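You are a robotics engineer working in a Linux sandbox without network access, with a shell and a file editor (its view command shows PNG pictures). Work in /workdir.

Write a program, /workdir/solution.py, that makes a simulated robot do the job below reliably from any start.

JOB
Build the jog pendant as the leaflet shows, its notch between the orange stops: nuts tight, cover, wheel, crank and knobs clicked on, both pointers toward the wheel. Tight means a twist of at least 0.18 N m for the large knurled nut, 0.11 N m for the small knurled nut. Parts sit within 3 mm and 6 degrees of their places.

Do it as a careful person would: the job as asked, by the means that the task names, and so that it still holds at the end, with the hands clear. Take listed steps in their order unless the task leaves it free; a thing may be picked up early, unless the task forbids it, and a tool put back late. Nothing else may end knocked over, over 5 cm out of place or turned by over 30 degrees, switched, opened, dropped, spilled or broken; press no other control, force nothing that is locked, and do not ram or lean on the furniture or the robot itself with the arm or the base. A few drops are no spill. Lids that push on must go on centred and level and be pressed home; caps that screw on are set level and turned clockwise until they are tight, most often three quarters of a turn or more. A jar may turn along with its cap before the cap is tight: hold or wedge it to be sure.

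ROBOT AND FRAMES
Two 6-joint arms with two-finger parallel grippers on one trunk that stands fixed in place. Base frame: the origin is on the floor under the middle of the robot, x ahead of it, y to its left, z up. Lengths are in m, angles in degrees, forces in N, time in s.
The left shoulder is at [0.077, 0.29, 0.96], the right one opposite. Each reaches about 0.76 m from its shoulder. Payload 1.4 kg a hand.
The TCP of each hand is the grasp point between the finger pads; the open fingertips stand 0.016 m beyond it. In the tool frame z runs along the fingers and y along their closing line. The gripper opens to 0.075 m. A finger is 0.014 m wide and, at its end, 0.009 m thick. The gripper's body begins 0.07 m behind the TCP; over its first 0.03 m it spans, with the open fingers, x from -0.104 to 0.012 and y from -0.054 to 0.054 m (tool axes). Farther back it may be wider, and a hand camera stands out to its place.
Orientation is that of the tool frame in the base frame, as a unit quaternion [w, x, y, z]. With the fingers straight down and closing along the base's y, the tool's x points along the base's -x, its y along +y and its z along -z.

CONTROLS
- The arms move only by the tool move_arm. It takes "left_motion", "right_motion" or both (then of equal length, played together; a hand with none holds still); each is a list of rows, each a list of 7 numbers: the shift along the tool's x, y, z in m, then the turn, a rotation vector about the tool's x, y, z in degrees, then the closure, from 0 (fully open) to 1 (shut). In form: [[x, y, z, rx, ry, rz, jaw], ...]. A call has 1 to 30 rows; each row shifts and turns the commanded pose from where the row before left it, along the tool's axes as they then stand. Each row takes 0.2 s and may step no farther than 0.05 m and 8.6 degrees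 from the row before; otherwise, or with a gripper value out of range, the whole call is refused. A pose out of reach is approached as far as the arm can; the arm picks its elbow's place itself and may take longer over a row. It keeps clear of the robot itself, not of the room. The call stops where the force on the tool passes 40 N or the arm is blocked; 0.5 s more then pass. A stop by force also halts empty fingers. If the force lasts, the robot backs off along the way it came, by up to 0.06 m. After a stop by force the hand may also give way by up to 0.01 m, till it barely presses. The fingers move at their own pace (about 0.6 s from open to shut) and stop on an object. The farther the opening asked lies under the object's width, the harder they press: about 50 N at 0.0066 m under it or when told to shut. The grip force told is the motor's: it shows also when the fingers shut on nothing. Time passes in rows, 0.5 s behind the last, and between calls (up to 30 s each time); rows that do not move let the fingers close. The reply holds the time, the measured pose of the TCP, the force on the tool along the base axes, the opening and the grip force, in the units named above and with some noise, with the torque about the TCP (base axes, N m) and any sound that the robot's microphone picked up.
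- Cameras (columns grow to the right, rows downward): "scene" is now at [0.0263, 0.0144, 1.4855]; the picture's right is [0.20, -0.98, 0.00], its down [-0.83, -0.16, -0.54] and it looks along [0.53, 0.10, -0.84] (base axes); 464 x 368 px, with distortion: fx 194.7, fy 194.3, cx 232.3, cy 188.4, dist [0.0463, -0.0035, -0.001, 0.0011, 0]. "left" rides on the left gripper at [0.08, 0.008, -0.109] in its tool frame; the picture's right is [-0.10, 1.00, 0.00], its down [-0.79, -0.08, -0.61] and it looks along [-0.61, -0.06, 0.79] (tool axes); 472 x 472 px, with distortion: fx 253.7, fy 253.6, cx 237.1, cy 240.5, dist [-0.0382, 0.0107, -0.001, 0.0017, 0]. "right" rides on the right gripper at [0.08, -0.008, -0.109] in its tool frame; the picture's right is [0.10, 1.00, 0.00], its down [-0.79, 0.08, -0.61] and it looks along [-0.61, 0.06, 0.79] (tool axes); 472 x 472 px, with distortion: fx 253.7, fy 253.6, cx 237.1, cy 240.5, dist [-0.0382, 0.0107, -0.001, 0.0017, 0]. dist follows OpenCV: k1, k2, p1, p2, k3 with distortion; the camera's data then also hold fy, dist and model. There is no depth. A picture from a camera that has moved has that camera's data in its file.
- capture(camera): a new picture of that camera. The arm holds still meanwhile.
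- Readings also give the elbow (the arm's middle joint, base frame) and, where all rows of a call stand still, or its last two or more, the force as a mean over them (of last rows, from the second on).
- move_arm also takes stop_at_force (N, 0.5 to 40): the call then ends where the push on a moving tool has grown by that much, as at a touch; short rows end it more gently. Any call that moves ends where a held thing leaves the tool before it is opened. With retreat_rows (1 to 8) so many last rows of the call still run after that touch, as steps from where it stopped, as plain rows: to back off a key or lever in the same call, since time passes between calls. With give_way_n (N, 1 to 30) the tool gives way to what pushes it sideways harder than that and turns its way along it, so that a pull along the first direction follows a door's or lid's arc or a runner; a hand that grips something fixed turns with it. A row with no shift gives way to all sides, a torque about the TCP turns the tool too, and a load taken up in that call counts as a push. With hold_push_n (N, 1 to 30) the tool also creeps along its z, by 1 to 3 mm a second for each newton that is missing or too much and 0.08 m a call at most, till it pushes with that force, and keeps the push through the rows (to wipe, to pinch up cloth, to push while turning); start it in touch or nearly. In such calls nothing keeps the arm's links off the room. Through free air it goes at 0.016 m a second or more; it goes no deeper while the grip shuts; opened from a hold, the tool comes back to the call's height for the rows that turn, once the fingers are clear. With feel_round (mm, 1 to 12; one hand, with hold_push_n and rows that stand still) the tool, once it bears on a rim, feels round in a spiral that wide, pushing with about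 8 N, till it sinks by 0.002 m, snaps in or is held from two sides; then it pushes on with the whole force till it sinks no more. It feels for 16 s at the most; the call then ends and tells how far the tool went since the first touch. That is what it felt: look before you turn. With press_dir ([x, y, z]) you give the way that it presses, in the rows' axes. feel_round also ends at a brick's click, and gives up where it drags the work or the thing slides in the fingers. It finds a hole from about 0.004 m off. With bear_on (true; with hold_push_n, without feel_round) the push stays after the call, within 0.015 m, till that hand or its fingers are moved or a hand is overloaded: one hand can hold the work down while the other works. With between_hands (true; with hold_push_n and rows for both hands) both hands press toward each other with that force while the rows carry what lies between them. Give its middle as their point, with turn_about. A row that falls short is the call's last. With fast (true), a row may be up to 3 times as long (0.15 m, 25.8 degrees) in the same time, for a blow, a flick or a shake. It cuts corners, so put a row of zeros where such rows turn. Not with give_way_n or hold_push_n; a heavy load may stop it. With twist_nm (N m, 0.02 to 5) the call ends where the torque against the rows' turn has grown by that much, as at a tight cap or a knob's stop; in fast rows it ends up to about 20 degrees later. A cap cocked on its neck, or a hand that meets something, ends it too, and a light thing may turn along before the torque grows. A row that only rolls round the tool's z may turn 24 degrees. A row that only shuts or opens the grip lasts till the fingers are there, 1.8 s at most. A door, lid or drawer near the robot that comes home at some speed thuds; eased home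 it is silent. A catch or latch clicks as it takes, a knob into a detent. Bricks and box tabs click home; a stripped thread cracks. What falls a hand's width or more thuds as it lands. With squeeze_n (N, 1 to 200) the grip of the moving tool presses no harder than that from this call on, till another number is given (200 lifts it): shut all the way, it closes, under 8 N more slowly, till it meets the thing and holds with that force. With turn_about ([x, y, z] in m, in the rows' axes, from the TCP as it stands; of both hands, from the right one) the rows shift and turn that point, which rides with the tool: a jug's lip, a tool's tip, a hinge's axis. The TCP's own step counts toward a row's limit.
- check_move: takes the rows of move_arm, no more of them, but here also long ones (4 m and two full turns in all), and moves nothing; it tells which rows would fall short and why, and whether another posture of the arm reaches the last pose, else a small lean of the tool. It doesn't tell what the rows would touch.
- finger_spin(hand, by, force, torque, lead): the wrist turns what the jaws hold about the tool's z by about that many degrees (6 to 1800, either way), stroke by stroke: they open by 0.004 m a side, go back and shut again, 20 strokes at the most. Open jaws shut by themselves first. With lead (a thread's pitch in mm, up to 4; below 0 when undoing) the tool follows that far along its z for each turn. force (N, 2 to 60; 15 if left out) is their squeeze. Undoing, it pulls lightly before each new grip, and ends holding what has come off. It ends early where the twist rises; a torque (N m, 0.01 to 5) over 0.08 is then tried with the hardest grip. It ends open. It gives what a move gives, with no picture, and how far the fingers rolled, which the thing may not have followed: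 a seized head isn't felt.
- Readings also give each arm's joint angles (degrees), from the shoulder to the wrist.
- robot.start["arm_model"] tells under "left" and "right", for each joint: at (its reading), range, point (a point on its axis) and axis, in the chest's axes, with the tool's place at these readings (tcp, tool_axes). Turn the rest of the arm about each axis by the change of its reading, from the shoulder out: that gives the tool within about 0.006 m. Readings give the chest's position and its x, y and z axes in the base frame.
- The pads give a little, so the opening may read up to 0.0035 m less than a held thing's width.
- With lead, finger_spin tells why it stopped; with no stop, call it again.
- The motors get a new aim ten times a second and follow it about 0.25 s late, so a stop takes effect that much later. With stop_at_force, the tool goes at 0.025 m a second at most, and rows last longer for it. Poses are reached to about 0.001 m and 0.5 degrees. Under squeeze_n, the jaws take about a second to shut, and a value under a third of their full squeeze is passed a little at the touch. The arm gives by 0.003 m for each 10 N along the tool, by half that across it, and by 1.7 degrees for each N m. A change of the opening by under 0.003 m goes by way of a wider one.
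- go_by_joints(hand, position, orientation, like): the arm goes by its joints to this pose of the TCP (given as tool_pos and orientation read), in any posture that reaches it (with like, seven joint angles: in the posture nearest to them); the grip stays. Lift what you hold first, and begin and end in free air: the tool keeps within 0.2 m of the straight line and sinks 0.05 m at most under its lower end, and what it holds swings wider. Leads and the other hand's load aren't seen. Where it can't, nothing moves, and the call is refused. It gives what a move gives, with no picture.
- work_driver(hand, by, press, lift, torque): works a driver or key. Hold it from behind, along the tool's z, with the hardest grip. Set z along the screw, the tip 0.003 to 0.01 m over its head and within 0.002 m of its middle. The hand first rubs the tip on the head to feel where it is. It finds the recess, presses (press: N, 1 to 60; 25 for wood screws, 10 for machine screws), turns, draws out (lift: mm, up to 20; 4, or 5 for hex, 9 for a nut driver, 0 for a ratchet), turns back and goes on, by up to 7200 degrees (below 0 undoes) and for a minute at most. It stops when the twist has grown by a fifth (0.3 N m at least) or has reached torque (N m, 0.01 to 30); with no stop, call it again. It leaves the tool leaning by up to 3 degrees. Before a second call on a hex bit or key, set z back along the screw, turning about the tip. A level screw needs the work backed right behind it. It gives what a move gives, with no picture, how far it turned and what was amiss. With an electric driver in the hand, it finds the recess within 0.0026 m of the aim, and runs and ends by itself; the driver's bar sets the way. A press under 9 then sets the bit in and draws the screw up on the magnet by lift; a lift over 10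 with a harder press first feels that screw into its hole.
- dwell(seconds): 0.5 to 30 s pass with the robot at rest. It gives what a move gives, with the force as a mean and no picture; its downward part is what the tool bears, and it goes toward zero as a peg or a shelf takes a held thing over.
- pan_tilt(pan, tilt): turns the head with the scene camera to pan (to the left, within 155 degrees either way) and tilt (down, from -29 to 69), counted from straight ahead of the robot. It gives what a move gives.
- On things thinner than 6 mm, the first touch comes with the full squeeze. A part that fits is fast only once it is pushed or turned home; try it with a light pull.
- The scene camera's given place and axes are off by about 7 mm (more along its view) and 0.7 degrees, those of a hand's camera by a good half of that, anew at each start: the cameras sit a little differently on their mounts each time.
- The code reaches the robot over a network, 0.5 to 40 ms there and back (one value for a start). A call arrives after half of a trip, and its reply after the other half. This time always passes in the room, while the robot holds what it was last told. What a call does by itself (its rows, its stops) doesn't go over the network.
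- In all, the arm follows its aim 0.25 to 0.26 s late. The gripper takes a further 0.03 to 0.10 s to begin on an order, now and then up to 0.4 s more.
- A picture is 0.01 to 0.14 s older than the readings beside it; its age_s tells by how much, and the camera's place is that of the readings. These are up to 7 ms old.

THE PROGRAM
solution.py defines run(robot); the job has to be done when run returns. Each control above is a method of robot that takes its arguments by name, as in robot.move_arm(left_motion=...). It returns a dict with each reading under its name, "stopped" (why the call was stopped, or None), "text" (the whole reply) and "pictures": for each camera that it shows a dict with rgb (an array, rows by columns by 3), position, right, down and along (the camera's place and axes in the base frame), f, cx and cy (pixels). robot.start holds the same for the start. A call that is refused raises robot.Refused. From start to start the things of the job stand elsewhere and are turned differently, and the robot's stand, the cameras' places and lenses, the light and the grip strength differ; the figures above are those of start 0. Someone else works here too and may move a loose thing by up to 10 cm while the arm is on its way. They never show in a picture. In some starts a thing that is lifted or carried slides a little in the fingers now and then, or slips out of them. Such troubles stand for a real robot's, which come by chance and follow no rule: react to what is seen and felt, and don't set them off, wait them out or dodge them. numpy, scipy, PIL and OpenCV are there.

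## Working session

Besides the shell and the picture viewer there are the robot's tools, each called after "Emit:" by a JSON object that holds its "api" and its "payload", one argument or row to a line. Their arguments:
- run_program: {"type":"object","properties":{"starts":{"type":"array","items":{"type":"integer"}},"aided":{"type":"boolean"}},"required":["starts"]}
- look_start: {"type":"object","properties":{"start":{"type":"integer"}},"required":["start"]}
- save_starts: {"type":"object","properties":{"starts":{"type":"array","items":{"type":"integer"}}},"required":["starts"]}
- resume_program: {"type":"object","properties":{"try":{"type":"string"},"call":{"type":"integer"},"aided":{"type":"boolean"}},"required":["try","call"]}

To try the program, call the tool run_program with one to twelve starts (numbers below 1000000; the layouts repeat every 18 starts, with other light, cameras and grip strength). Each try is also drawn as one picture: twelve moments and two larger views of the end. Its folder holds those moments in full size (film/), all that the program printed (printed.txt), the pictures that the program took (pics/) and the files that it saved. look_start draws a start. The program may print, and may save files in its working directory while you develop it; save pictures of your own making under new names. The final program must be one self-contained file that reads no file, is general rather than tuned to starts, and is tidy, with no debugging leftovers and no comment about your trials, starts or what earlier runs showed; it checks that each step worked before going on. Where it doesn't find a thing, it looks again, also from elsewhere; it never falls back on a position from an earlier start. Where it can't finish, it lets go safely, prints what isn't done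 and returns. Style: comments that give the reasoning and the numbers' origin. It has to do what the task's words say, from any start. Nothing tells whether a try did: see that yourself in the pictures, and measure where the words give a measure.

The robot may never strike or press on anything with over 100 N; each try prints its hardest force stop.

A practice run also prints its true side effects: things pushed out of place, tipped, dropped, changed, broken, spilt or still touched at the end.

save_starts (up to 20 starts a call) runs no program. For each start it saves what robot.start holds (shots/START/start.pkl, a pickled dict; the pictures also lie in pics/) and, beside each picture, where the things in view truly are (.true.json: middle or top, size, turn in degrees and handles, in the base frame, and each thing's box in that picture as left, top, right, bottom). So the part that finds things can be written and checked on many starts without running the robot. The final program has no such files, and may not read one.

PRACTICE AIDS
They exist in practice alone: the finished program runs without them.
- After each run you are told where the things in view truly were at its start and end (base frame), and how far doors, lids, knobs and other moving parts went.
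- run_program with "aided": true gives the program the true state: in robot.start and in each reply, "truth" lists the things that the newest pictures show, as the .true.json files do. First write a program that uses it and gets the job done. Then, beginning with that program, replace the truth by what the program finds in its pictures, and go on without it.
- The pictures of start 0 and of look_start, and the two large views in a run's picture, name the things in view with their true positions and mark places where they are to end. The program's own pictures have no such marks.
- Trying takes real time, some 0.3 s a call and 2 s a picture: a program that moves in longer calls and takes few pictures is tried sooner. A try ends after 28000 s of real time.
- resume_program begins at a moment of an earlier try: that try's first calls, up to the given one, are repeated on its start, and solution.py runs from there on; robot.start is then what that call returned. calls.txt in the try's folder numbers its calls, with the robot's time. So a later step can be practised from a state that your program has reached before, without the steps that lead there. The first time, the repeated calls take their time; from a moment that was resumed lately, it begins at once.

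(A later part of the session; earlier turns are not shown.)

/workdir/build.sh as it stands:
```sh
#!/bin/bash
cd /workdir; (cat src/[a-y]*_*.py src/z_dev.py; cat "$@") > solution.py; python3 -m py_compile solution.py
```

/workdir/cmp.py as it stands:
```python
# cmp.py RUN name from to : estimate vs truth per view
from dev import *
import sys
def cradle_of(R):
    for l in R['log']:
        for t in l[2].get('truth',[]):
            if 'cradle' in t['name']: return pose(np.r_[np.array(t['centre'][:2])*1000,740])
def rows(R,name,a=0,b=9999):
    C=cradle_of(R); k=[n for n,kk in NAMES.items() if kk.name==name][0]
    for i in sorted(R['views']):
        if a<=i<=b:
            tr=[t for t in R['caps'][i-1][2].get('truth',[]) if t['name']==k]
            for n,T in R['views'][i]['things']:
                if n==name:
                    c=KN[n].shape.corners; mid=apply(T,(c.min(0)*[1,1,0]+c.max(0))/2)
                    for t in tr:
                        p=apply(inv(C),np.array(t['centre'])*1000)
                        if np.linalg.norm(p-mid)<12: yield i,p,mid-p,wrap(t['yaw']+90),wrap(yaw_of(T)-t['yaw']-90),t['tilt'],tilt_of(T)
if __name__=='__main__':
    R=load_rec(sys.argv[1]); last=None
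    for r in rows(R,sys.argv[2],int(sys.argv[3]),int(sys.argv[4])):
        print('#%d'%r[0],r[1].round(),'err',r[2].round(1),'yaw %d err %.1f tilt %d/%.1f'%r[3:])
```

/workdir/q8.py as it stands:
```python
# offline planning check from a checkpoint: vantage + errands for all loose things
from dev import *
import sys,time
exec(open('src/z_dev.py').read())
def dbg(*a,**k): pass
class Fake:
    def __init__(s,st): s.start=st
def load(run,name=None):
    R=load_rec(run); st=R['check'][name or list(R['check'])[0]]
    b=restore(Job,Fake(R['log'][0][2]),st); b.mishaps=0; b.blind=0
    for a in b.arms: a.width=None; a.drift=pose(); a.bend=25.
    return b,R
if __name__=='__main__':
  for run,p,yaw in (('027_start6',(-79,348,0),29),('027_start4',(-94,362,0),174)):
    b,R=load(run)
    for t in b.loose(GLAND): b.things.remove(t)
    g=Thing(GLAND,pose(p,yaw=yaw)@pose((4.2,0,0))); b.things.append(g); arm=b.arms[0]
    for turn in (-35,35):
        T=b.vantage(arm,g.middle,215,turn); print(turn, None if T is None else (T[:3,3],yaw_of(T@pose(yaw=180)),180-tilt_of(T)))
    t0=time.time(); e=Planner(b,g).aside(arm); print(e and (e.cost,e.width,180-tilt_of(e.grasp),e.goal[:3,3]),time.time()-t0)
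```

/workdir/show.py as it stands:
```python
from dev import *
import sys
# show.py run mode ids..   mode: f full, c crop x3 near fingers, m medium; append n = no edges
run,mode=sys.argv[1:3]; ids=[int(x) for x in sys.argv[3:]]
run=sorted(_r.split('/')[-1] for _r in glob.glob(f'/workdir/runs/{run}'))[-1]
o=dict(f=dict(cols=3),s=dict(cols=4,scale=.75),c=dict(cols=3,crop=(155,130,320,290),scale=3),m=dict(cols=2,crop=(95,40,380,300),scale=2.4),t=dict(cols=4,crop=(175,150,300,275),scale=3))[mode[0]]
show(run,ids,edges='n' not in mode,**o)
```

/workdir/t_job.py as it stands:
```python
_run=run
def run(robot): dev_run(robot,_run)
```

```bash
cd /workdir; ./build.sh t_job.py; python3 smoke.py 2>&1 | tail -5
```

```text
Traceback (most recent call last):
  File "/workdir/smoke.py", line 24, in <module>
    g=Job.tighten.__globals__; g['EXPERIMENT']=EXPERIMENT; g['tr']=lambda *a:''; tr=lambda *a:''
                                               ^^^^^^^^^^
NameError: name 'EXPERIMENT' is not defined
```

```bash
cd /workdir; sed -i "s/g\['EXPERIMENT'\]=EXPERIMENT; //" smoke.py; timeout 200 python3 smoke.py 2>&1 | tail -8 | cut -c1-200
```

```text
Traceback (most recent call last):
  File "/workdir/smoke.py", line 25, in <module>
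    j.tighten(SEATS[10]); print(n,j.tight,j.turned)
    ~~~~~~~~~^^^^^^^^^^^
  File "<string>", line 668, in tighten
dev.Trouble: the large nut does not get tight
```

```bash
cd /workdir; cat smoke.py
```

```text
# kinematic smoke test: no pictures
from q8 import *
np.set_printoptions(precision=1,suppress=True,linewidth=200)
def stub(j,pop_at=None):
    n=[0]
    def call(name,**k):
        n[0]+=1; r=dict(stopped=None,text='')
        for a in j.arms:
            if f'{a.side}_motion' in k:
                q=np.zeros(7); q[a.JOINTS]=a.command; j.link.state[f'{a.side}_joint angles']=list(q)
                j.link.state[f'{a.side}_opening']=(a.span or 24)/1000
                for row in k[f'{a.side}_motion']:
                    lim=3 if k.get('fast') else 1
                    assert np.linalg.norm(row[:3])<=0.05*lim and np.linalg.norm(row[3:6])<=8.6*lim,row
                if 'twist_nm' in k and j.turned.get('large nut',0)>1060: r['stopped']='torque'; a.command=a.command*0.1+0.9*a.before
                a.before=a.command
                q[a.JOINTS]=a.command; j.link.state[f'{a.side}_joint angles']=list(q)
        return r
    j.link.call=call; j.look=lambda a:True; j.two_views=lambda *a:[1]; j.measure_seated=lambda *a:(np.zeros(6),0.5)
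    return n
if __name__=='__main__':
    j,R=load('029_start4','large nut on'); n=stub(j)
    import dev
    g=Job.tighten.__globals__; g['tr']=lambda *a:''; tr=lambda *a:''
    j.tighten(SEATS[10]); print(n,j.tight,j.turned)
    j.link.pops+=1
    try: j.mend()
    except Trouble as e: print(e,n)
```

```bash
cd /workdir; ps aux --sort=-%cpu | head -5 | cut -c1-200; sed -i "s/j.turned.get('large nut',0)>1060/j.nuts['large nut'].turned>1060/; s/print(n,j.tight,j.turned)/print(n,j.tight,j.nuts['large nut'].__dict__); raise SystemExit/; s/                a.before=a.command/                a.before=a.command; j.link.state[f'{a.side}_wrist_torque']=[0,0,0.4]/" smoke.py; time timeout 200 python3 smoke.py 2>&1 | tail -8 | cut -c1-200
```

```text
USER       PID %CPU %MEM    VSZ   RSS TTY      STAT START   TIME COMMAND
root         1  0.3  0.3  63976 12288 ?        S<Ll 16:17   1:14 /process_api --firecracker-init --addr 0.0.0.0:2024 --max-ws-buffer-size 32768 --block-local-connections --log-vsock-port 5002 --contro
root        41  0.0  0.0      0     0 ?        SN   16:17   0:11 [khugepaged]
root      1380  0.0  0.0      0     0 ?        I    16:45   0:07 [kworker/0:0-events]
[160] {'near nut', 'large nut', 'far nut'} {'turned': np.float64(1111.9478020924246), 'stops': 2, 'pulls': [0.4, 0.4, 0.4]}
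real	0m4.745s
user	0m4.434s
sys	0m0.383s
```

Emit:
{"api": "run_program", "payload": {
  "starts": [0,2,9,10,11,16],
  "aided": true
}}

```text
start 0: the program ran to its end; ended at 2365 s after 1492 calls; force stops 0; side effects: none; picture: runs/033_start0/film.png
truly, at the start (base frame, m): back shell middle [0.497, 0.197, 0.749], turned -94.0 degrees; circuit board middle [0.616, 0.274, 0.749], turned 23.0 degrees; round encoder middle [0.598, 0.035, 0.763], turned -24.0 degrees; rotary switch middle [0.663, 0.052, 0.76], turned -23.0 degrees; rotary switch middle [0.478, 0.364, 0.76], turned -60.0 degrees; cable gland middle [0.423, 0.379, 0.747], turned 69.0 degrees; scale ring middle [0.393, -0.11, 0.745], turned -97.0 degrees; front cover middle [0.448, -0.022, 0.746], turned -87.0 degrees; large knurled nut middle [0.429, -0.113, 0.748], turned 62.0 degrees; hand wheel middle [0.513, -0.101, 0.747], turned -82.0 degrees; small knurled nut middle [0.462, -0.16, 0.744], turned -20.0 degrees; small knurled nut middle [0.533, -0.179, 0.744], turned -121.0 degrees; selector knob middle [0.561, -0.014, 0.748], turned -85.0 degrees; selector knob middle [0.661, 0.006, 0.748], turned -90.0 degrees; assembly cradle middle [0.45, 0.08, 0.752], turned -90.0 degrees; handwheel pendant middle [0.46, -0.668, 1.022], turned -94.0 degrees
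truly, at the end (base frame, m): back shell middle [0.45, 0.08, 0.763], turned -90.0 degrees; cable gland middle [0.361, 0.08, 0.765], turned -90.0 degrees; scale ring middle [0.496, 0.08, 0.788], turned -53.0 degrees; front cover middle [0.45, 0.08, 0.779], turned -90.0 degrees; large knurled nut middle [0.496, 0.08, 0.795], turned 2.0 degrees; hand wheel middle [0.496, 0.08, 0.807], turned -90.0 degrees; crank handle middle [0.497, 0.065, 0.819], turned 2.0 degrees; small knurled nut middle [0.406, 0.08, 0.789], turned 15.0 degrees; small knurled nut middle [0.44, 0.08, 0.789], turned -93.0 degrees; selector knob middle [0.406, 0.08, 0.801], turned -91.0 degrees; selector knob middle [0.44, 0.08, 0.801], turned -88.0 degrees; board rest middle [0.425, 0.29, 0.748], turned -90.0 degrees; crank block middle [0.38, -0.21, 0.747], turned -90.0 degrees; ring peg middle [0.356, -0.139, 0.748], turned -83.0 degrees; assembly cradle middle [0.45, 0.08, 0.752], turned -90.0 degrees; pendant cord middle [0.589, -0.537, 1.065]
The pendant is built.
real 3391 cpu 381

start 2: the program ran to its end; ended at 2618 s after 1625 calls; force stops 1, the hardest at 40 N; side effects: none; picture: runs/033_start2/film.png
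truly, at the start (base frame, m): back shell middle [0.464, 0.484, 0.749], turned -85.0 degrees; circuit board middle [0.567, 0.36, 0.749], turned 3.0 degrees; round encoder middle [0.474, 0.24, 0.763], turned 128.0 degrees; rotary switch middle [0.451, 0.411, 0.76], turned 67.0 degrees; rotary switch middle [0.59, 0.098, 0.76], turned -68.0 degrees; cable gland middle [0.299, 0.213, 0.747], turned 88.0 degrees; scale ring middle [0.338, -0.198, 0.754], turned -50.0 degrees; front cover middle [0.383, 0.008, 0.746], turned -90.0 degrees; large knurled nut middle [0.388, -0.108, 0.744], turned -119.0 degrees; hand wheel middle [0.534, -0.089, 0.747], turned -91.0 degrees; crank handle middle [0.274, 0.098, 0.753], turned 39.0 degrees; small knurled nut middle [0.447, -0.112, 0.744], turned -103.0 degrees; small knurled nut middle [0.418, -0.051, 0.744], turned -84.0 degrees; selector knob middle [0.532, 0.062, 0.748], turned -129.0 degrees; selector knob middle [0.589, -0.016, 0.748], turned -77.0 degrees; board rest middle [0.375, 0.34, 0.748], turned -90.0 degrees
truly, at the end (base frame, m): back shell middle [0.4, 0.13, 0.763], turned -90.0 degrees; cable gland middle [0.311, 0.13, 0.765], turned -90.0 degrees; scale ring middle [0.446, 0.13, 0.788], turned 117.0 degrees; front cover middle [0.4, 0.13, 0.779], turned -89.0 degrees; hand wheel middle [0.446, 0.131, 0.807], turned -88.0 degrees; crank handle middle [0.447, 0.116, 0.819], turned 70.0 degrees; small knurled nut middle [0.39, 0.13, 0.789], turned -85.0 degrees; small knurled nut middle [0.356, 0.129, 0.789], turned -65.0 degrees; selector knob middle [0.356, 0.129, 0.801], turned -91.0 degrees; selector knob middle [0.39, 0.13, 0.801], turned -89.0 degrees; board rest middle [0.375, 0.34, 0.748],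 turned -90.0 degrees; crank block middle [0.358, -0.218, 0.747], turned -94.0 degrees; assembly cradle middle [0.4, 0.13, 0.752], turned -90.0 degrees; ring peg middle [0.335, -0.075, 0.748], turned -90.0 degrees; pendant cord middle [0.539, -0.487, 1.065]
The pendant is built.
real 3766 cpu 397

start 9: the program ran to its end; ended at 2388 s after 1483 calls; force stops 0; side effects: none; picture: runs/033_start9/film.png
truly, at the start (base frame, m): back shell middle [0.43, 0.247, 0.749], turned -100.0 degrees; circuit board middle [0.394, 0.345, 0.765], turned 127.0 degrees; round encoder middle [0.579, 0.096, 0.763], turned 55.0 degrees; rotary switch middle [0.296, 0.469, 0.76], turned -164.0 degrees; cable gland middle [0.361, 0.42, 0.747], turned -77.0 degrees; scale ring middle [0.327, 0.005, 0.756], turned 46.0 degrees; front cover middle [0.373, 0.009, 0.746], turned -87.0 degrees; large knurled nut middle [0.429, -0.058, 0.744], turned -85.0 degrees; hand wheel middle [0.495, -0.046, 0.747], turned 1.0 degrees; crank handle middle [0.385, -0.062, 0.753], turned 159.0 degrees; small knurled nut middle [0.396, -0.185, 0.744], turned -101.0 degrees; small knurled nut middle [0.517, -0.138, 0.744], turned -77.0 degrees; selector knob middle [0.551, 0.043, 0.748], turned 159.0 degrees; selector knob middle [0.429, -0.116, 0.748], turned -84.0 degrees; pendant cord middle [0.539, -0.487, 1.065]; assembly cradle middle [0.4, 0.13, 0.752], turned -90.0 degrees
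truly, at the end (base frame, m): back shell middle [0.4, 0.13, 0.763], turned -90.0 degrees; cable gland middle [0.311, 0.13, 0.765], turned -90.0 degrees; scale ring middle [0.446, 0.129, 0.788], turned 25.0 degrees; front cover middle [0.4, 0.13, 0.779], turned -90.0 degrees; hand wheel middle [0.446, 0.13, 0.807], turned -92.0 degrees; crank handle middle [0.446, 0.115, 0.819], turned -171.0 degrees; small knurled nut middle [0.39, 0.13, 0.789], turned -64.0 degrees; small knurled nut middle [0.356, 0.13, 0.789], turned -47.0 degrees; selector knob middle [0.356, 0.13, 0.801], turned -90.0 degrees; selector knob middle [0.39, 0.13, 0.801], turned -89.0 degrees; crank block middle [0.33, -0.16, 0.747], turned -90.0 degrees; board rest middle [0.437, 0.342, 0.748], turned -100.0 degrees; assembly cradle middle [0.4, 0.13, 0.752], turned -90.0 degrees; pendant cord middle [0.539, -0.487, 1.065]; ring peg middle [0.335, -0.075, 0.748], turned -90.0 degrees
The pendant is built.
real 3347 cpu 394

start 10: the program ran to its end; ended at 2682 s after 1644 calls; force stops 0; side effects: none; picture: runs/033_start10/film.png
truly, at the start (base frame, m): back shell middle [0.415, 0.293, 0.749], turned -83.0 degrees; circuit board middle [0.569, 0.403, 0.749], turned -173.0 degrees; round encoder middle [0.588, 0.211, 0.763], turned 67.0 degrees; rotary switch middle [0.613, 0.285, 0.76], turned -8.0 degrees; rotary switch middle [0.542, 0.548, 0.76], turned -55.0 degrees; cable gland middle [0.422, 0.491, 0.747], turned -48.0 degrees; scale ring middle [0.381, 0.08, 0.756], turned -111.0 degrees; front cover middle [0.412, 0.063, 0.746], turned -94.0 degrees; large knurled nut middle [0.442, -0.041, 0.744], turned -103.0 degrees; hand wheel middle [0.557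, -0.041, 0.747], turned -116.0 degrees; crank handle middle [0.459, -0.101, 0.753], turned -172.0 degrees; small knurled nut middle [0.448, -0.153, 0.744], turned -81.0 degrees; small knurled nut middle [0.51, -0.164, 0.744], turned 50.0 degrees; selector knob middle [0.606, 0.123, 0.748], turned -71.0 degrees; selector knob middle [0.54, 0.098, 0.748], turned -84.0 degrees; step knob middle [0.402, -0.558, 1.001], turned to -0.0 degrees (shut 0.0, open -90.0)
truly, at the end (base frame, m): back shell middle [0.451, 0.18, 0.763], turned -90.0 degrees; cable gland middle [0.362, 0.179, 0.765], turned -90.0 degrees; scale ring middle [0.496, 0.178, 0.788], turned 89.0 degrees; front cover middle [0.451, 0.18, 0.779], turned -90.0 degrees; hand wheel middle [0.497, 0.179, 0.807], turned -89.0 degrees; crank handle middle [0.497, 0.164, 0.819], turned -129.0 degrees; small knurled nut middle [0.407, 0.18, 0.789], turned 82.0 degrees; small knurled nut middle [0.441, 0.18, 0.789], turned -155.0 degrees; selector knob middle [0.441, 0.18, 0.801], turned -91.0 degrees; selector knob middle [0.407, 0.18, 0.801], turned -90.0 degrees; step knob middle [0.402, -0.558, 1.001], turned to -0.0 degrees (shut 0.0, open -90.0); axis knob middle [0.431, -0.556, 1.03], turned to -0.0 degrees (shut 0.0, open -135.0); handwheel pendant middle [0.46, -0.568, 1.022], turned -94.0 degrees; board rest middle [0.425, 0.39, 0.748], turned -90.0 degrees; assembly cradle middle [0.45, 0.18, 0.752], turned -90.0 degrees; crank block middle [0.38, -0.11, 0.747], turned -90.0 degrees
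truly, parts that move: step knob turns from 0 (shut) to -90 (open) degrees: -0 at the start, -0 to -0 on the way, -0 at the end; axis knob turns from 0 (shut) to -135 (open) degrees: -0 at the start, -0 to -0 on the way, -0 at the end
The pendant is built.
real 3705 cpu 415

start 11: the program ran to its end; ended at 244 s after 208 calls; force stops 0; side effects: none; picture: runs/033_start11/film.png
truly, at the start (base frame, m): back shell middle [0.362, 0.299, 0.749], turned 109.0 degrees; circuit board middle [0.425, 0.492, 0.758], turned -20.0 degrees; rotary switch middle [0.556, 0.261, 0.76], turned -143.0 degrees; rotary switch middle [0.331, 0.512, 0.76], turned 135.0 degrees; cable gland middle [0.477, 0.558, 0.747], turned 137.0 degrees; scale ring middle [0.296, 0.01, 0.753], turned 31.0 degrees; front cover middle [0.359, 0.051, 0.746], turned -85.0 degrees; large knurled nut middle [0.389, -0.028, 0.744], turned -118.0 degrees; hand wheel middle [0.579, 0.083, 0.747], turned -91.0 degrees; crank handle middle [0.501, -0.148, 0.753], turned -95.0 degrees; small knurled nut middle [0.439, -0.038, 0.744], turned -97.0 degrees; small knurled nut middle [0.45, -0.12, 0.744], turned -96.0 degrees; selector knob middle [0.505, 0.078, 0.748], turned 39.0 degrees; selector knob middle [0.538, -0.019, 0.748], turned -100.0 degrees; handwheel pendant middle [0.41, -0.568, 1.022], turned -94.0 degrees; assembly cradle middle [0.4, 0.18, 0.752], turned -90.0 degrees
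truly, at the end (base frame, m): back shell middle [0.362, 0.299, 0.749], turned 109.0 degrees; circuit board middle [0.425, 0.492, 0.758], turned -20.0 degrees; round encoder middle [0.581, 0.406, 0.763], turned -151.0 degrees; rotary switch middle [0.556, 0.261, 0.76], turned -143.0 degrees; scale ring middle [0.296, 0.01, 0.753], turned 31.0 degrees; front cover middle [0.359, 0.051, 0.746], turned -85.0 degrees; large knurled nut middle [0.389, -0.028, 0.744], turned -118.0 degrees; hand wheel middle [0.579, 0.083, 0.747], turned -91.0 degrees; small knurled nut middle [0.439, -0.038, 0.744], turned -97.0 degrees; small knurled nut middle [0.45, -0.12, 0.744], turned -96.0 degrees; selector knob middle [0.505, 0.078, 0.748], turned 39.0 degrees; selector knob middle [0.538, -0.019, 0.748], turned -100.0 degrees; board rest middle [0.379, 0.405, 0.748], turned -93.0 degrees; handwheel pendant middle [0.41, -0.568, 1.022], turned -94.0 degrees; assembly cradle middle [0.4, 0.18, 0.752], turned -90.0 degrees; crank block middle [0.33, -0.11, 0.747], turned -90.0 degrees
Stopped, because the left hand's camera did not get a good sight of the cradle.
Not done: shell, board, near switch, far switch, encoder, gland, cover, ring, near nut, far nut, large nut, wheel, near knob, far knob, crank.
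real 232 cpu 20

start 16: the program ran to its end; ended at 2341 s after 1480 calls; force stops 0; side effects: none; picture: runs/033_start16/film.png
truly, at the start (base frame, m): back shell middle [0.407, 0.293, 0.749], turned -73.0 degrees; circuit board middle [0.392, 0.407, 0.763], turned 38.0 degrees; round encoder middle [0.547, 0.366, 0.763], turned -139.0 degrees; rotary switch middle [0.546, 0.508, 0.76], turned -21.0 degrees; cable gland middle [0.327, 0.4, 0.747], turned -143.0 degrees; scale ring middle [0.37, -0.175, 0.743], turned 32.0 degrees; front cover middle [0.417, 0.051, 0.746], turned -85.0 degrees; large knurled nut middle [0.442, -0.03, 0.744], turned -84.0 degrees; hand wheel middle [0.515, -0.034, 0.747], turned -85.0 degrees; crank handle middle [0.609, -0.092, 0.753], turned 75.0 degrees; small knurled nut middle [0.467, -0.145, 0.744], turned -74.0 degrees; small knurled nut middle [0.459, -0.082, 0.744], turned 120.0 degrees; selector knob middle [0.561, 0.044, 0.748], turned -111.0 degrees; step knob middle [0.402, -0.559, 1.001], turned to -0.0 degrees (shut 0.0, open -90.0); axis knob middle [0.431, -0.556, 1.03], turned to -0.0 degrees (shut 0.0, open -135.0); handwheel pendant middle [0.46, -0.568, 1.022], turned -94.0 degrees
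truly, at the end (base frame, m): back shell middle [0.451, 0.18, 0.763], turned -90.0 degrees; cable gland middle [0.362, 0.18, 0.765], turned -90.0 degrees; scale ring middle [0.496, 0.18, 0.788], turned -125.0 degrees; front cover middle [0.451, 0.18, 0.779], turned -91.0 degrees; hand wheel middle [0.497, 0.18, 0.807], turned -91.0 degrees; crank handle middle [0.496, 0.165, 0.819], turned 105.0 degrees; small knurled nut middle [0.441, 0.18, 0.789], turned 28.0 degrees; small knurled nut middle [0.407, 0.181, 0.789], turned 169.0 degrees; selector knob middle [0.407, 0.181, 0.801], turned -89.0 degrees; selector knob middle [0.441, 0.18, 0.801], turned -90.0 degrees; board rest middle [0.425, 0.39, 0.748], turned -90.0 degrees; assembly cradle middle [0.45, 0.18, 0.752], turned -90.0 degrees; handwheel pendant middle [0.46, -0.568, 1.022], turned -94.0 degrees; crank block middle [0.38, -0.11, 0.747], turned -90.0 degrees; pendant handwheel middle [0.467, -0.566, 1.065], turned to -0.0 degrees (shut 0.0, open 360.0); pendant cord middle [0.589, -0.437, 1.065]
truly, parts that move: step knob turns from 0 (shut) to -90 (open) degrees: -0 at the start, -0 to -0 on the way, -0 at the end; axis knob turns from 0 (shut) to -135 (open) degrees: -0 at the start, -0 to -0 on the way, -0 at the end; pendant handwheel turns from 0 (shut) to 360 (open) degrees: -0 at the start, -0 to -0 on the way, -0 at the end
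The pendant is built.
real 3334 cpu 357
```

```bash
cd /workdir; ls -d runs/033*; python3 q23.py $(ls runs | grep ^033) | cut -c1-200; for r in runs/033*; do echo == $r; grep -h "TROUBLE\|pulled\|Traceback\|Error" $r/log.txt | cut -c1-150; tail -1 $r/log.txt | cut -c1-100; done
```

```text
runs/033_start0
runs/033_start10
runs/033_start11
runs/033_start16
runs/033_start2
runs/033_start9
== 033_start0
0 ask 0.17 951:0.08 1011:0.09 1070:0.16 1073:S-0.04 1074:S0.03POP
1 ask 0.17 990:0.08 1050:0.06 1079:S0.00 1079:S-0.06
2 ask 0.17 952:0.08 1012:0.10 1071:0.12 1085:S0.05 1090:S-0.02
== 033_start10
0 ask 0.17 942:0.08 1021:0.01 1068:S-0.02 1079:S-0.04POP
1 ask 0.17 997:0.09 1057:0.11 1074:S-0.05 1075:S-0.02
2 ask 0.17 938:0.04 997:0.07 1057:0.08 1083:S0.05 1085:S-0.05
== 033_start11
== 033_start16
0 ask 0.17 962:0.04 1021:0.03 1073:0.20 1075:S-0.01 1075:S-0.05
1 ask 0.17 933:0.09 993:0.03 1053:0.07 1075:S0.01 1080:S-0.02
2 ask 0.17 942:0.05 1002:0.11 1061:0.06 1085:S-0.04 1088:S0.02
== 033_start2
0 ask 0.17 946:0.05 1006:0.11 1064:0.19 1074:S-0.12 1079:S0.00POP 1079:S-0.07
1 ask 0.17 957:0.19 1016:0.11 1071:0.25 1074:S0.01 1074:S-0.03
2 ask 0.17 981:0.07 1041:0.13 1085:S-0.01 1090:S0.04
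== 033_start9
0 ask 0.17 937:0.12 1016:0.11 1064:0.10 1080:S-0.03POP 1080:S-0.05
1 ask 0.17 986:0.04 1042:0.07 1071:S0.11 1075:S-0.03
2 ask 0.17 946:0.04 1005:0.11 1064:0.05 1084:S0.02 1086:S0.00
== runs/033_start0
 756 1158s TROUBLE a part has sprung off
1151 1819s pulled 25 0.47 d nut [46 0 55] 92 0 d nut [-44 0 49] 105 0 d nut [-10 0 49] -3 0
1421 2254s TROUBLE the crank is no longer where it was
1489 2357s seated crank 0.57 [-0.7 0.7 0.0 2.2 2.1 0.0] [46.0 -14.3 65.9] [True, True, True] #503
== runs/033_start10
  53   72s TROUBLE the right arm was stopped: out of reach
 841 1328s TROUBLE a part has sprung off
1262 2060s pulled -18 0.46 d nut [46 -1 55] -32 0 d nut [-44 1 49] 172 0 d nut [-10 0 49] -65 0
1641 2674s seated crank 0.54 [0.4 0.2 0.8 -0.0 -0.1 -0.0] [47.0 -15.5 66.7] [True, True, True] #545
== runs/033_start11
  24   32s TROUBLE the left hand's camera did not get a good sight of the cradle
  45   56s TROUBLE the left hand's camera did not get a good sight of the cradle
  66   79s TROUBLE the left hand's camera did not get a good sight of the cradle
  87  104s TROUBLE the left hand's camera did not get a good sight of the cradle
 108  128s TROUBLE the left hand's camera did not get a good sight of the cradle
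 129  152s TROUBLE the left hand's camera did not get a good sight of the cradle
 148  172s TROUBLE the left hand's camera did not get a good sight of the cradle
 167  193s TROUBLE the left hand's camera did not get a good sight of the cradle
 186  214s TROUBLE the left hand's camera did not get a good sight of the cradle
 205  239s TROUBLE the left hand's camera did not get a good sight of the cradle
 205  239s TROUBLE the left hand's camera did not get a good sight of the cradle
== runs/033_start16
  55   72s TROUBLE the right arm was stopped: out of reach
1137 1819s pulled 15 0.47 d nut [46 0 55] 1 0 d nut [-10 0 49] 118 0 d nut [-44 1 49] -101 0
1477 2334s seated crank 0.49 [-1.5 0.1 -0.0 2.3 1.7 -0.0] [45.6 -15.1 65.9] [True, True, True] #497
== runs/033_start2
 212  353s TROUBLE the left arm cannot reach [195. -35.  60.]
 828 1312s TROUBLE a part has sprung off
 968 1518s TROUBLE the right arm cannot reach [-12.  -5.  84.]
1317 2148s pulled 10 0.65 d nut [46 1 55] -37 0 d nut [-10 0 49] 5 0 d nut [-44 0 49] 25 0
1622 2610s seated crank 0.50 [-1.0 0.6 -0.3 2.1 3.2 -0.0] [45.6 -13.6 65.6] [True, True, True] #557
== runs/033_start9
 762 1194s TROUBLE a part has sprung off
1167 1886s pulled 11 0.46 d nut [46 0 55] 3 0 d nut [-10 0 49] 26 0 d nut [-44 0 49] 43 0
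1480 2380s seated crank 0.55 [-1.1 0.8 0.0 2.6 1.9 0.0] [44.7 -14.5 65.9] [True, True, True] #501
```

```bash
cd /workdir; cat q23.py; for s in 0 2 9 10 16; do echo == $s; grep -h -B2 -A14 "nut miss" runs/033_start$s/log.txt | grep -v "look\|>>" | awk '!s[$0]++' | grep -B12 -A0 "pulled" | grep "stroke\|pull" | cut -c1-150; done; grep -h -n "40 N\|force" runs/033_start2/log.txt | head -5 | cut -c1-250; head -40 runs/033_start11/log.txt | cut -c1-170; python3 show.py 033_start11 f 1 2 3 4 5 6 7 8 9 10 11 12 >/dev/null 2>&1
```

```text
# nut angle since it was put on, over the last strokes
from cmp import *
import re
for run in sys.argv[1:]:
    R=load_rec(run); C=cradle_of(R); print('==',run)
    tot={}; last={}; out={0:[],1:[],2:[]}; free={0:[],1:[],2:[]}
    for i,(n,k,r) in enumerate(R['log']):
        for t in r.get('truth',[]):
            p=np.array(t['centre'])*1000-C[:3,3]
            if 47<p[2]<60 and abs(p[1])<6 and 'nut' in t['name']:
                j=int(np.argmin(abs(p[0]-np.array([-44,-10,46]))))
                if j in tot: tot[j]+=wrap(last[j]-t['yaw'])
                last[j]=t['yaw']
        if n=='move_arm' and k.get('twist_nm'):
            m=np.array(k.get('left_motion',k.get('right_motion'))); s='left' if 'left_motion' in k else 'right'
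            x=np.array(r[s+'_tool_pos'])*1000-C[:3,3]; j=int(np.argmin(abs(x[0]-np.array([-44,-10,46]))))
            if j not in tot:
                if j not in last: continue
                y=[t['yaw'] for t in R['log'][i-1][2].get('truth',[])+R['log'][i-2][2].get('truth',[])+R['log'][i-3][2].get('truth',[]) if 'nut' in t['name'] and abs(t['centre'][0]*1000-C[0,3]-[-44,-10,46][j])<5 and t['centre'][2]>.787]
                tot[j]=wrap(y[-1]-last[j]) if y else 76
            if tot[j]>930: out[j].append('%d:%s%.2f%s'%(tot[j],'S' if r['stopped'] else '',r[s+'_wrist_torque'][2],'POP' if 'pop' in str(r.get('heard')) else '')); ask=k['twist_nm']; out[j][-1]=out[j][-1]; free[j].append(ask)
    for j in out:
        if out[j]: print(j,'ask %.2f'%free[j][-1],' '.join(out[j]))
== 0
1122 1779s stroke 60.00 twist 0.12 [-2.2 0.9 0.5] 25.50 False d nut [46 -1 55] 111 0 d nut [-44 0 49] 105 0 d nut [-10 0 49] -3 0
1132 1794s stroke 22.67 twist 0.05 [1.7 0.3 0.3] 24.60 True d nut [46 -1 55] 97 0 d nut [-44 0 49] 105 0 d nut [-10 0 49] -3 0
1139 1804s stroke 5.92 twist -0.02 [-0.4 -0.7 -0.3] 25.60 True d nut [46 0 55] 92 0 d nut [-44 0 49] 105 0 d nut [-10 0 49] -3 0
1149 1815s   pull 22 0.47 [0.7 -0.8 5.7] 25.30
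1151 1819s pulled 25 0.47 d nut [46 0 55] 92 0 d nut [-44 0 49] 105 0 d nut [-10 0 49] -3 0
== 2
1298 2125s stroke 4.64 twist 0.04 [-0.7 -1.1 -0.6] 25.10 True d nut [46 0 55] -23 0 d nut [-10 0 49] 4 0 d nut [-44 0 49] 24 0
1308 2135s   pull 22 0.21 [0.1 -0.3 9.4] 24.90
1309 2136s   pull 19 0.34 [-1.4 -0.9 8.7] 24.90
1310 2137s   pull 17 0.25 [-2.2 1.0 9.2] 24.90
1311 2138s   pull 15 0.28 [-4.7 1.2 8.9] 24.90
1312 2140s   pull 13 0.30 [-3.0 -0.9 9.1] 24.90
1313 2141s   pull 11 0.38 [-5.2 2.6 9.7] 24.90
1314 2142s   pull 9 0.38 [-1.8 -1.0 11.0] 24.90
1315 2143s   pull 7 0.65 [-4.4 0.1 8.9] 24.90
1317 2148s pulled 10 0.65 d nut [46 1 55] -37 0 d nut [-10 0 49] 5 0 d nut [-44 0 49] 25 0
== 9
1148 1861s stroke 1.73 twist 0.00 [-1.1 0.1 -0.2] 25.30 True d nut [46 0 55] 17 0 d nut [-10 0 49] 26 0 d nut [-44 0 49] 43 0
1159 1874s   pull 22 0.20 [-1.1 0.1 9.2] 24.80
1160 1876s   pull 19 0.25 [-1.1 -0.4 8.9] 24.80
1161 1877s   pull 17 0.21 [-0.4 -1.3 7.6] 24.80
1162 1878s   pull 14 0.26 [-1.1 -0.6 8.1] 24.80
1163 1879s   pull 12 0.36 [-1.9 -0.6 7.9] 24.80
1164 1880s   pull 10 0.38 [-3.4 0.8 7.6] 24.80
1165 1881s   pull 8 0.46 [-4.0 1.4 7.0] 24.80
1167 1886s pulled 11 0.46 d nut [46 0 55] 3 0 d nut [-10 0 49] 26 0 d nut [-44 0 49] 43 0
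== 10
== 16
1115 1788s stroke 32.32 twist -0.04 [0.6 -0.7 -0.7] 24.70 True d nut [46 -1 55] 15 0 d nut [-10 0 49] 118 0 d nut [-44 0 49] -101 0
1120 1795s stroke 2.97 twist 0.02 [-0.3 0.0 -0.4] 24.70 True d nut [46 -1 55] 12 0 d nut [-10 0 49] 118 0 d nut [-44 1 49] -101 0
1131 1810s   pull 22 0.19 [-0.7 -1.0 6.5] 24.40
1132 1811s   pull 19 0.22 [-0.9 -1.2 8.0] 24.40
1133 1812s   pull 16 0.31 [-0.2 -1.5 9.3] 24.40
1134 1813s   pull 14 0.36 [-0.5 -1.7 9.9] 24.40
1135 1814s   pull 12 0.47 [-8.2 -0.1 6.5] 24.40
1137 1819s pulled 15 0.47 d nut [46 0 55] 1 0 d nut [-10 0 49] 118 0 d nut [-44 1 49] -101 0
133: 100  177s   >> move_arm stopped in row 1 (left hand): the force on the tool passed its limit at 40 N (the readings are from after the stop); the commanded pose is now the measured one
   3    4s cradle 0.24 [382.9 162.2 752.3] 6.83
   5    8s cradle 0.51 [377.7 148.3 791.8] 37.86
   8   13s mount left [80.4 7.9 -116.0] 0.65
  10   14s mount left [80.3 7.8 -116.0] 0.73
  12   16s mount left [80.3 7.7 -116.0] 0.73
  14   17s look left off=[0.0 0.0 -0.0 0.0 -0.0 -0.0] q=0.28 n=852
  14   17s look  #6
  16   20s look left off=[0.0 0.0 -0.0 -0.0 0.0 -0.0] q=0.18 n=661
  16   20s look  #7
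  18   23s look left off=[0.0 0.0 -0.0 0.0 0.0 0.0] q=0.24 n=672
  18   23s look  #8
  20   27s look left off=[0.0 0.0 -0.0 -0.0 0.0 -0.0] q=0.15 n=599
  20   27s look  #9
  22   29s look left off=[0.0 0.0 -0.0 0.0 0.0 -0.0] q=0.15 n=637
  22   29s look  #10
  24   32s look left off=[0.0 0.0 -0.0 0.0 -0.0 -0.0] q=0.24 n=623
  24   32s look  #11
  24   32s TROUBLE the left hand's camera did not get a good sight of the cradle
  29   38s mount left [80.7 7.8 -116.9] 0.67
  31   40s mount left [80.8 7.8 -117.1] 0.73
  33   40s mount left [81.0 7.7 -117.1] 0.73
  35   42s look left off=[0.0 -0.0 -0.0 -0.0 -0.0 -0.0] q=0.15 n=771
  35   42s look  #15
  37   44s look left off=[0.0 -0.0 -0.0 -0.0 0.0 0.0] q=0.19 n=650
  37   44s look  #16
  39   47s look left off=[0.0 -0.0 -0.0 0.0 0.0 -0.0] q=0.26 n=672
  39   47s look  #17
  41   51s look left off=[0.0 0.0 -0.0 0.0 0.0 0.0] q=0.11 n=394
  41   51s look  #18
  43   53s look left off=[0.0 0.0 -0.0 0.0 0.0 -0.0] q=0.16 n=634
  43   53s look  #19
  45   56s look left off=[0.0 0.0 -0.0 -0.0 -0.0 -0.0] q=0.19 n=726
  45   56s look  #20
  45   56s TROUBLE the left hand's camera did not get a good sight of the cradle
  50   62s mount left [80.3 7.6 -116.3] 0.66
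  52   64s mount left [80.2 7.6 -116.1] 0.73
  54   65s mount left [80.3 7.5 -116.2] 0.73
  56   66s look left off=[0.0 -0.0 -0.0 0.0 0.0 -0.0] q=0.24 n=835
  56   66s look  #24
  58   68s look left off=[0.0 -0.0 -0.0 -0.0 -0.0 -0.0] q=0.19 n=668
```

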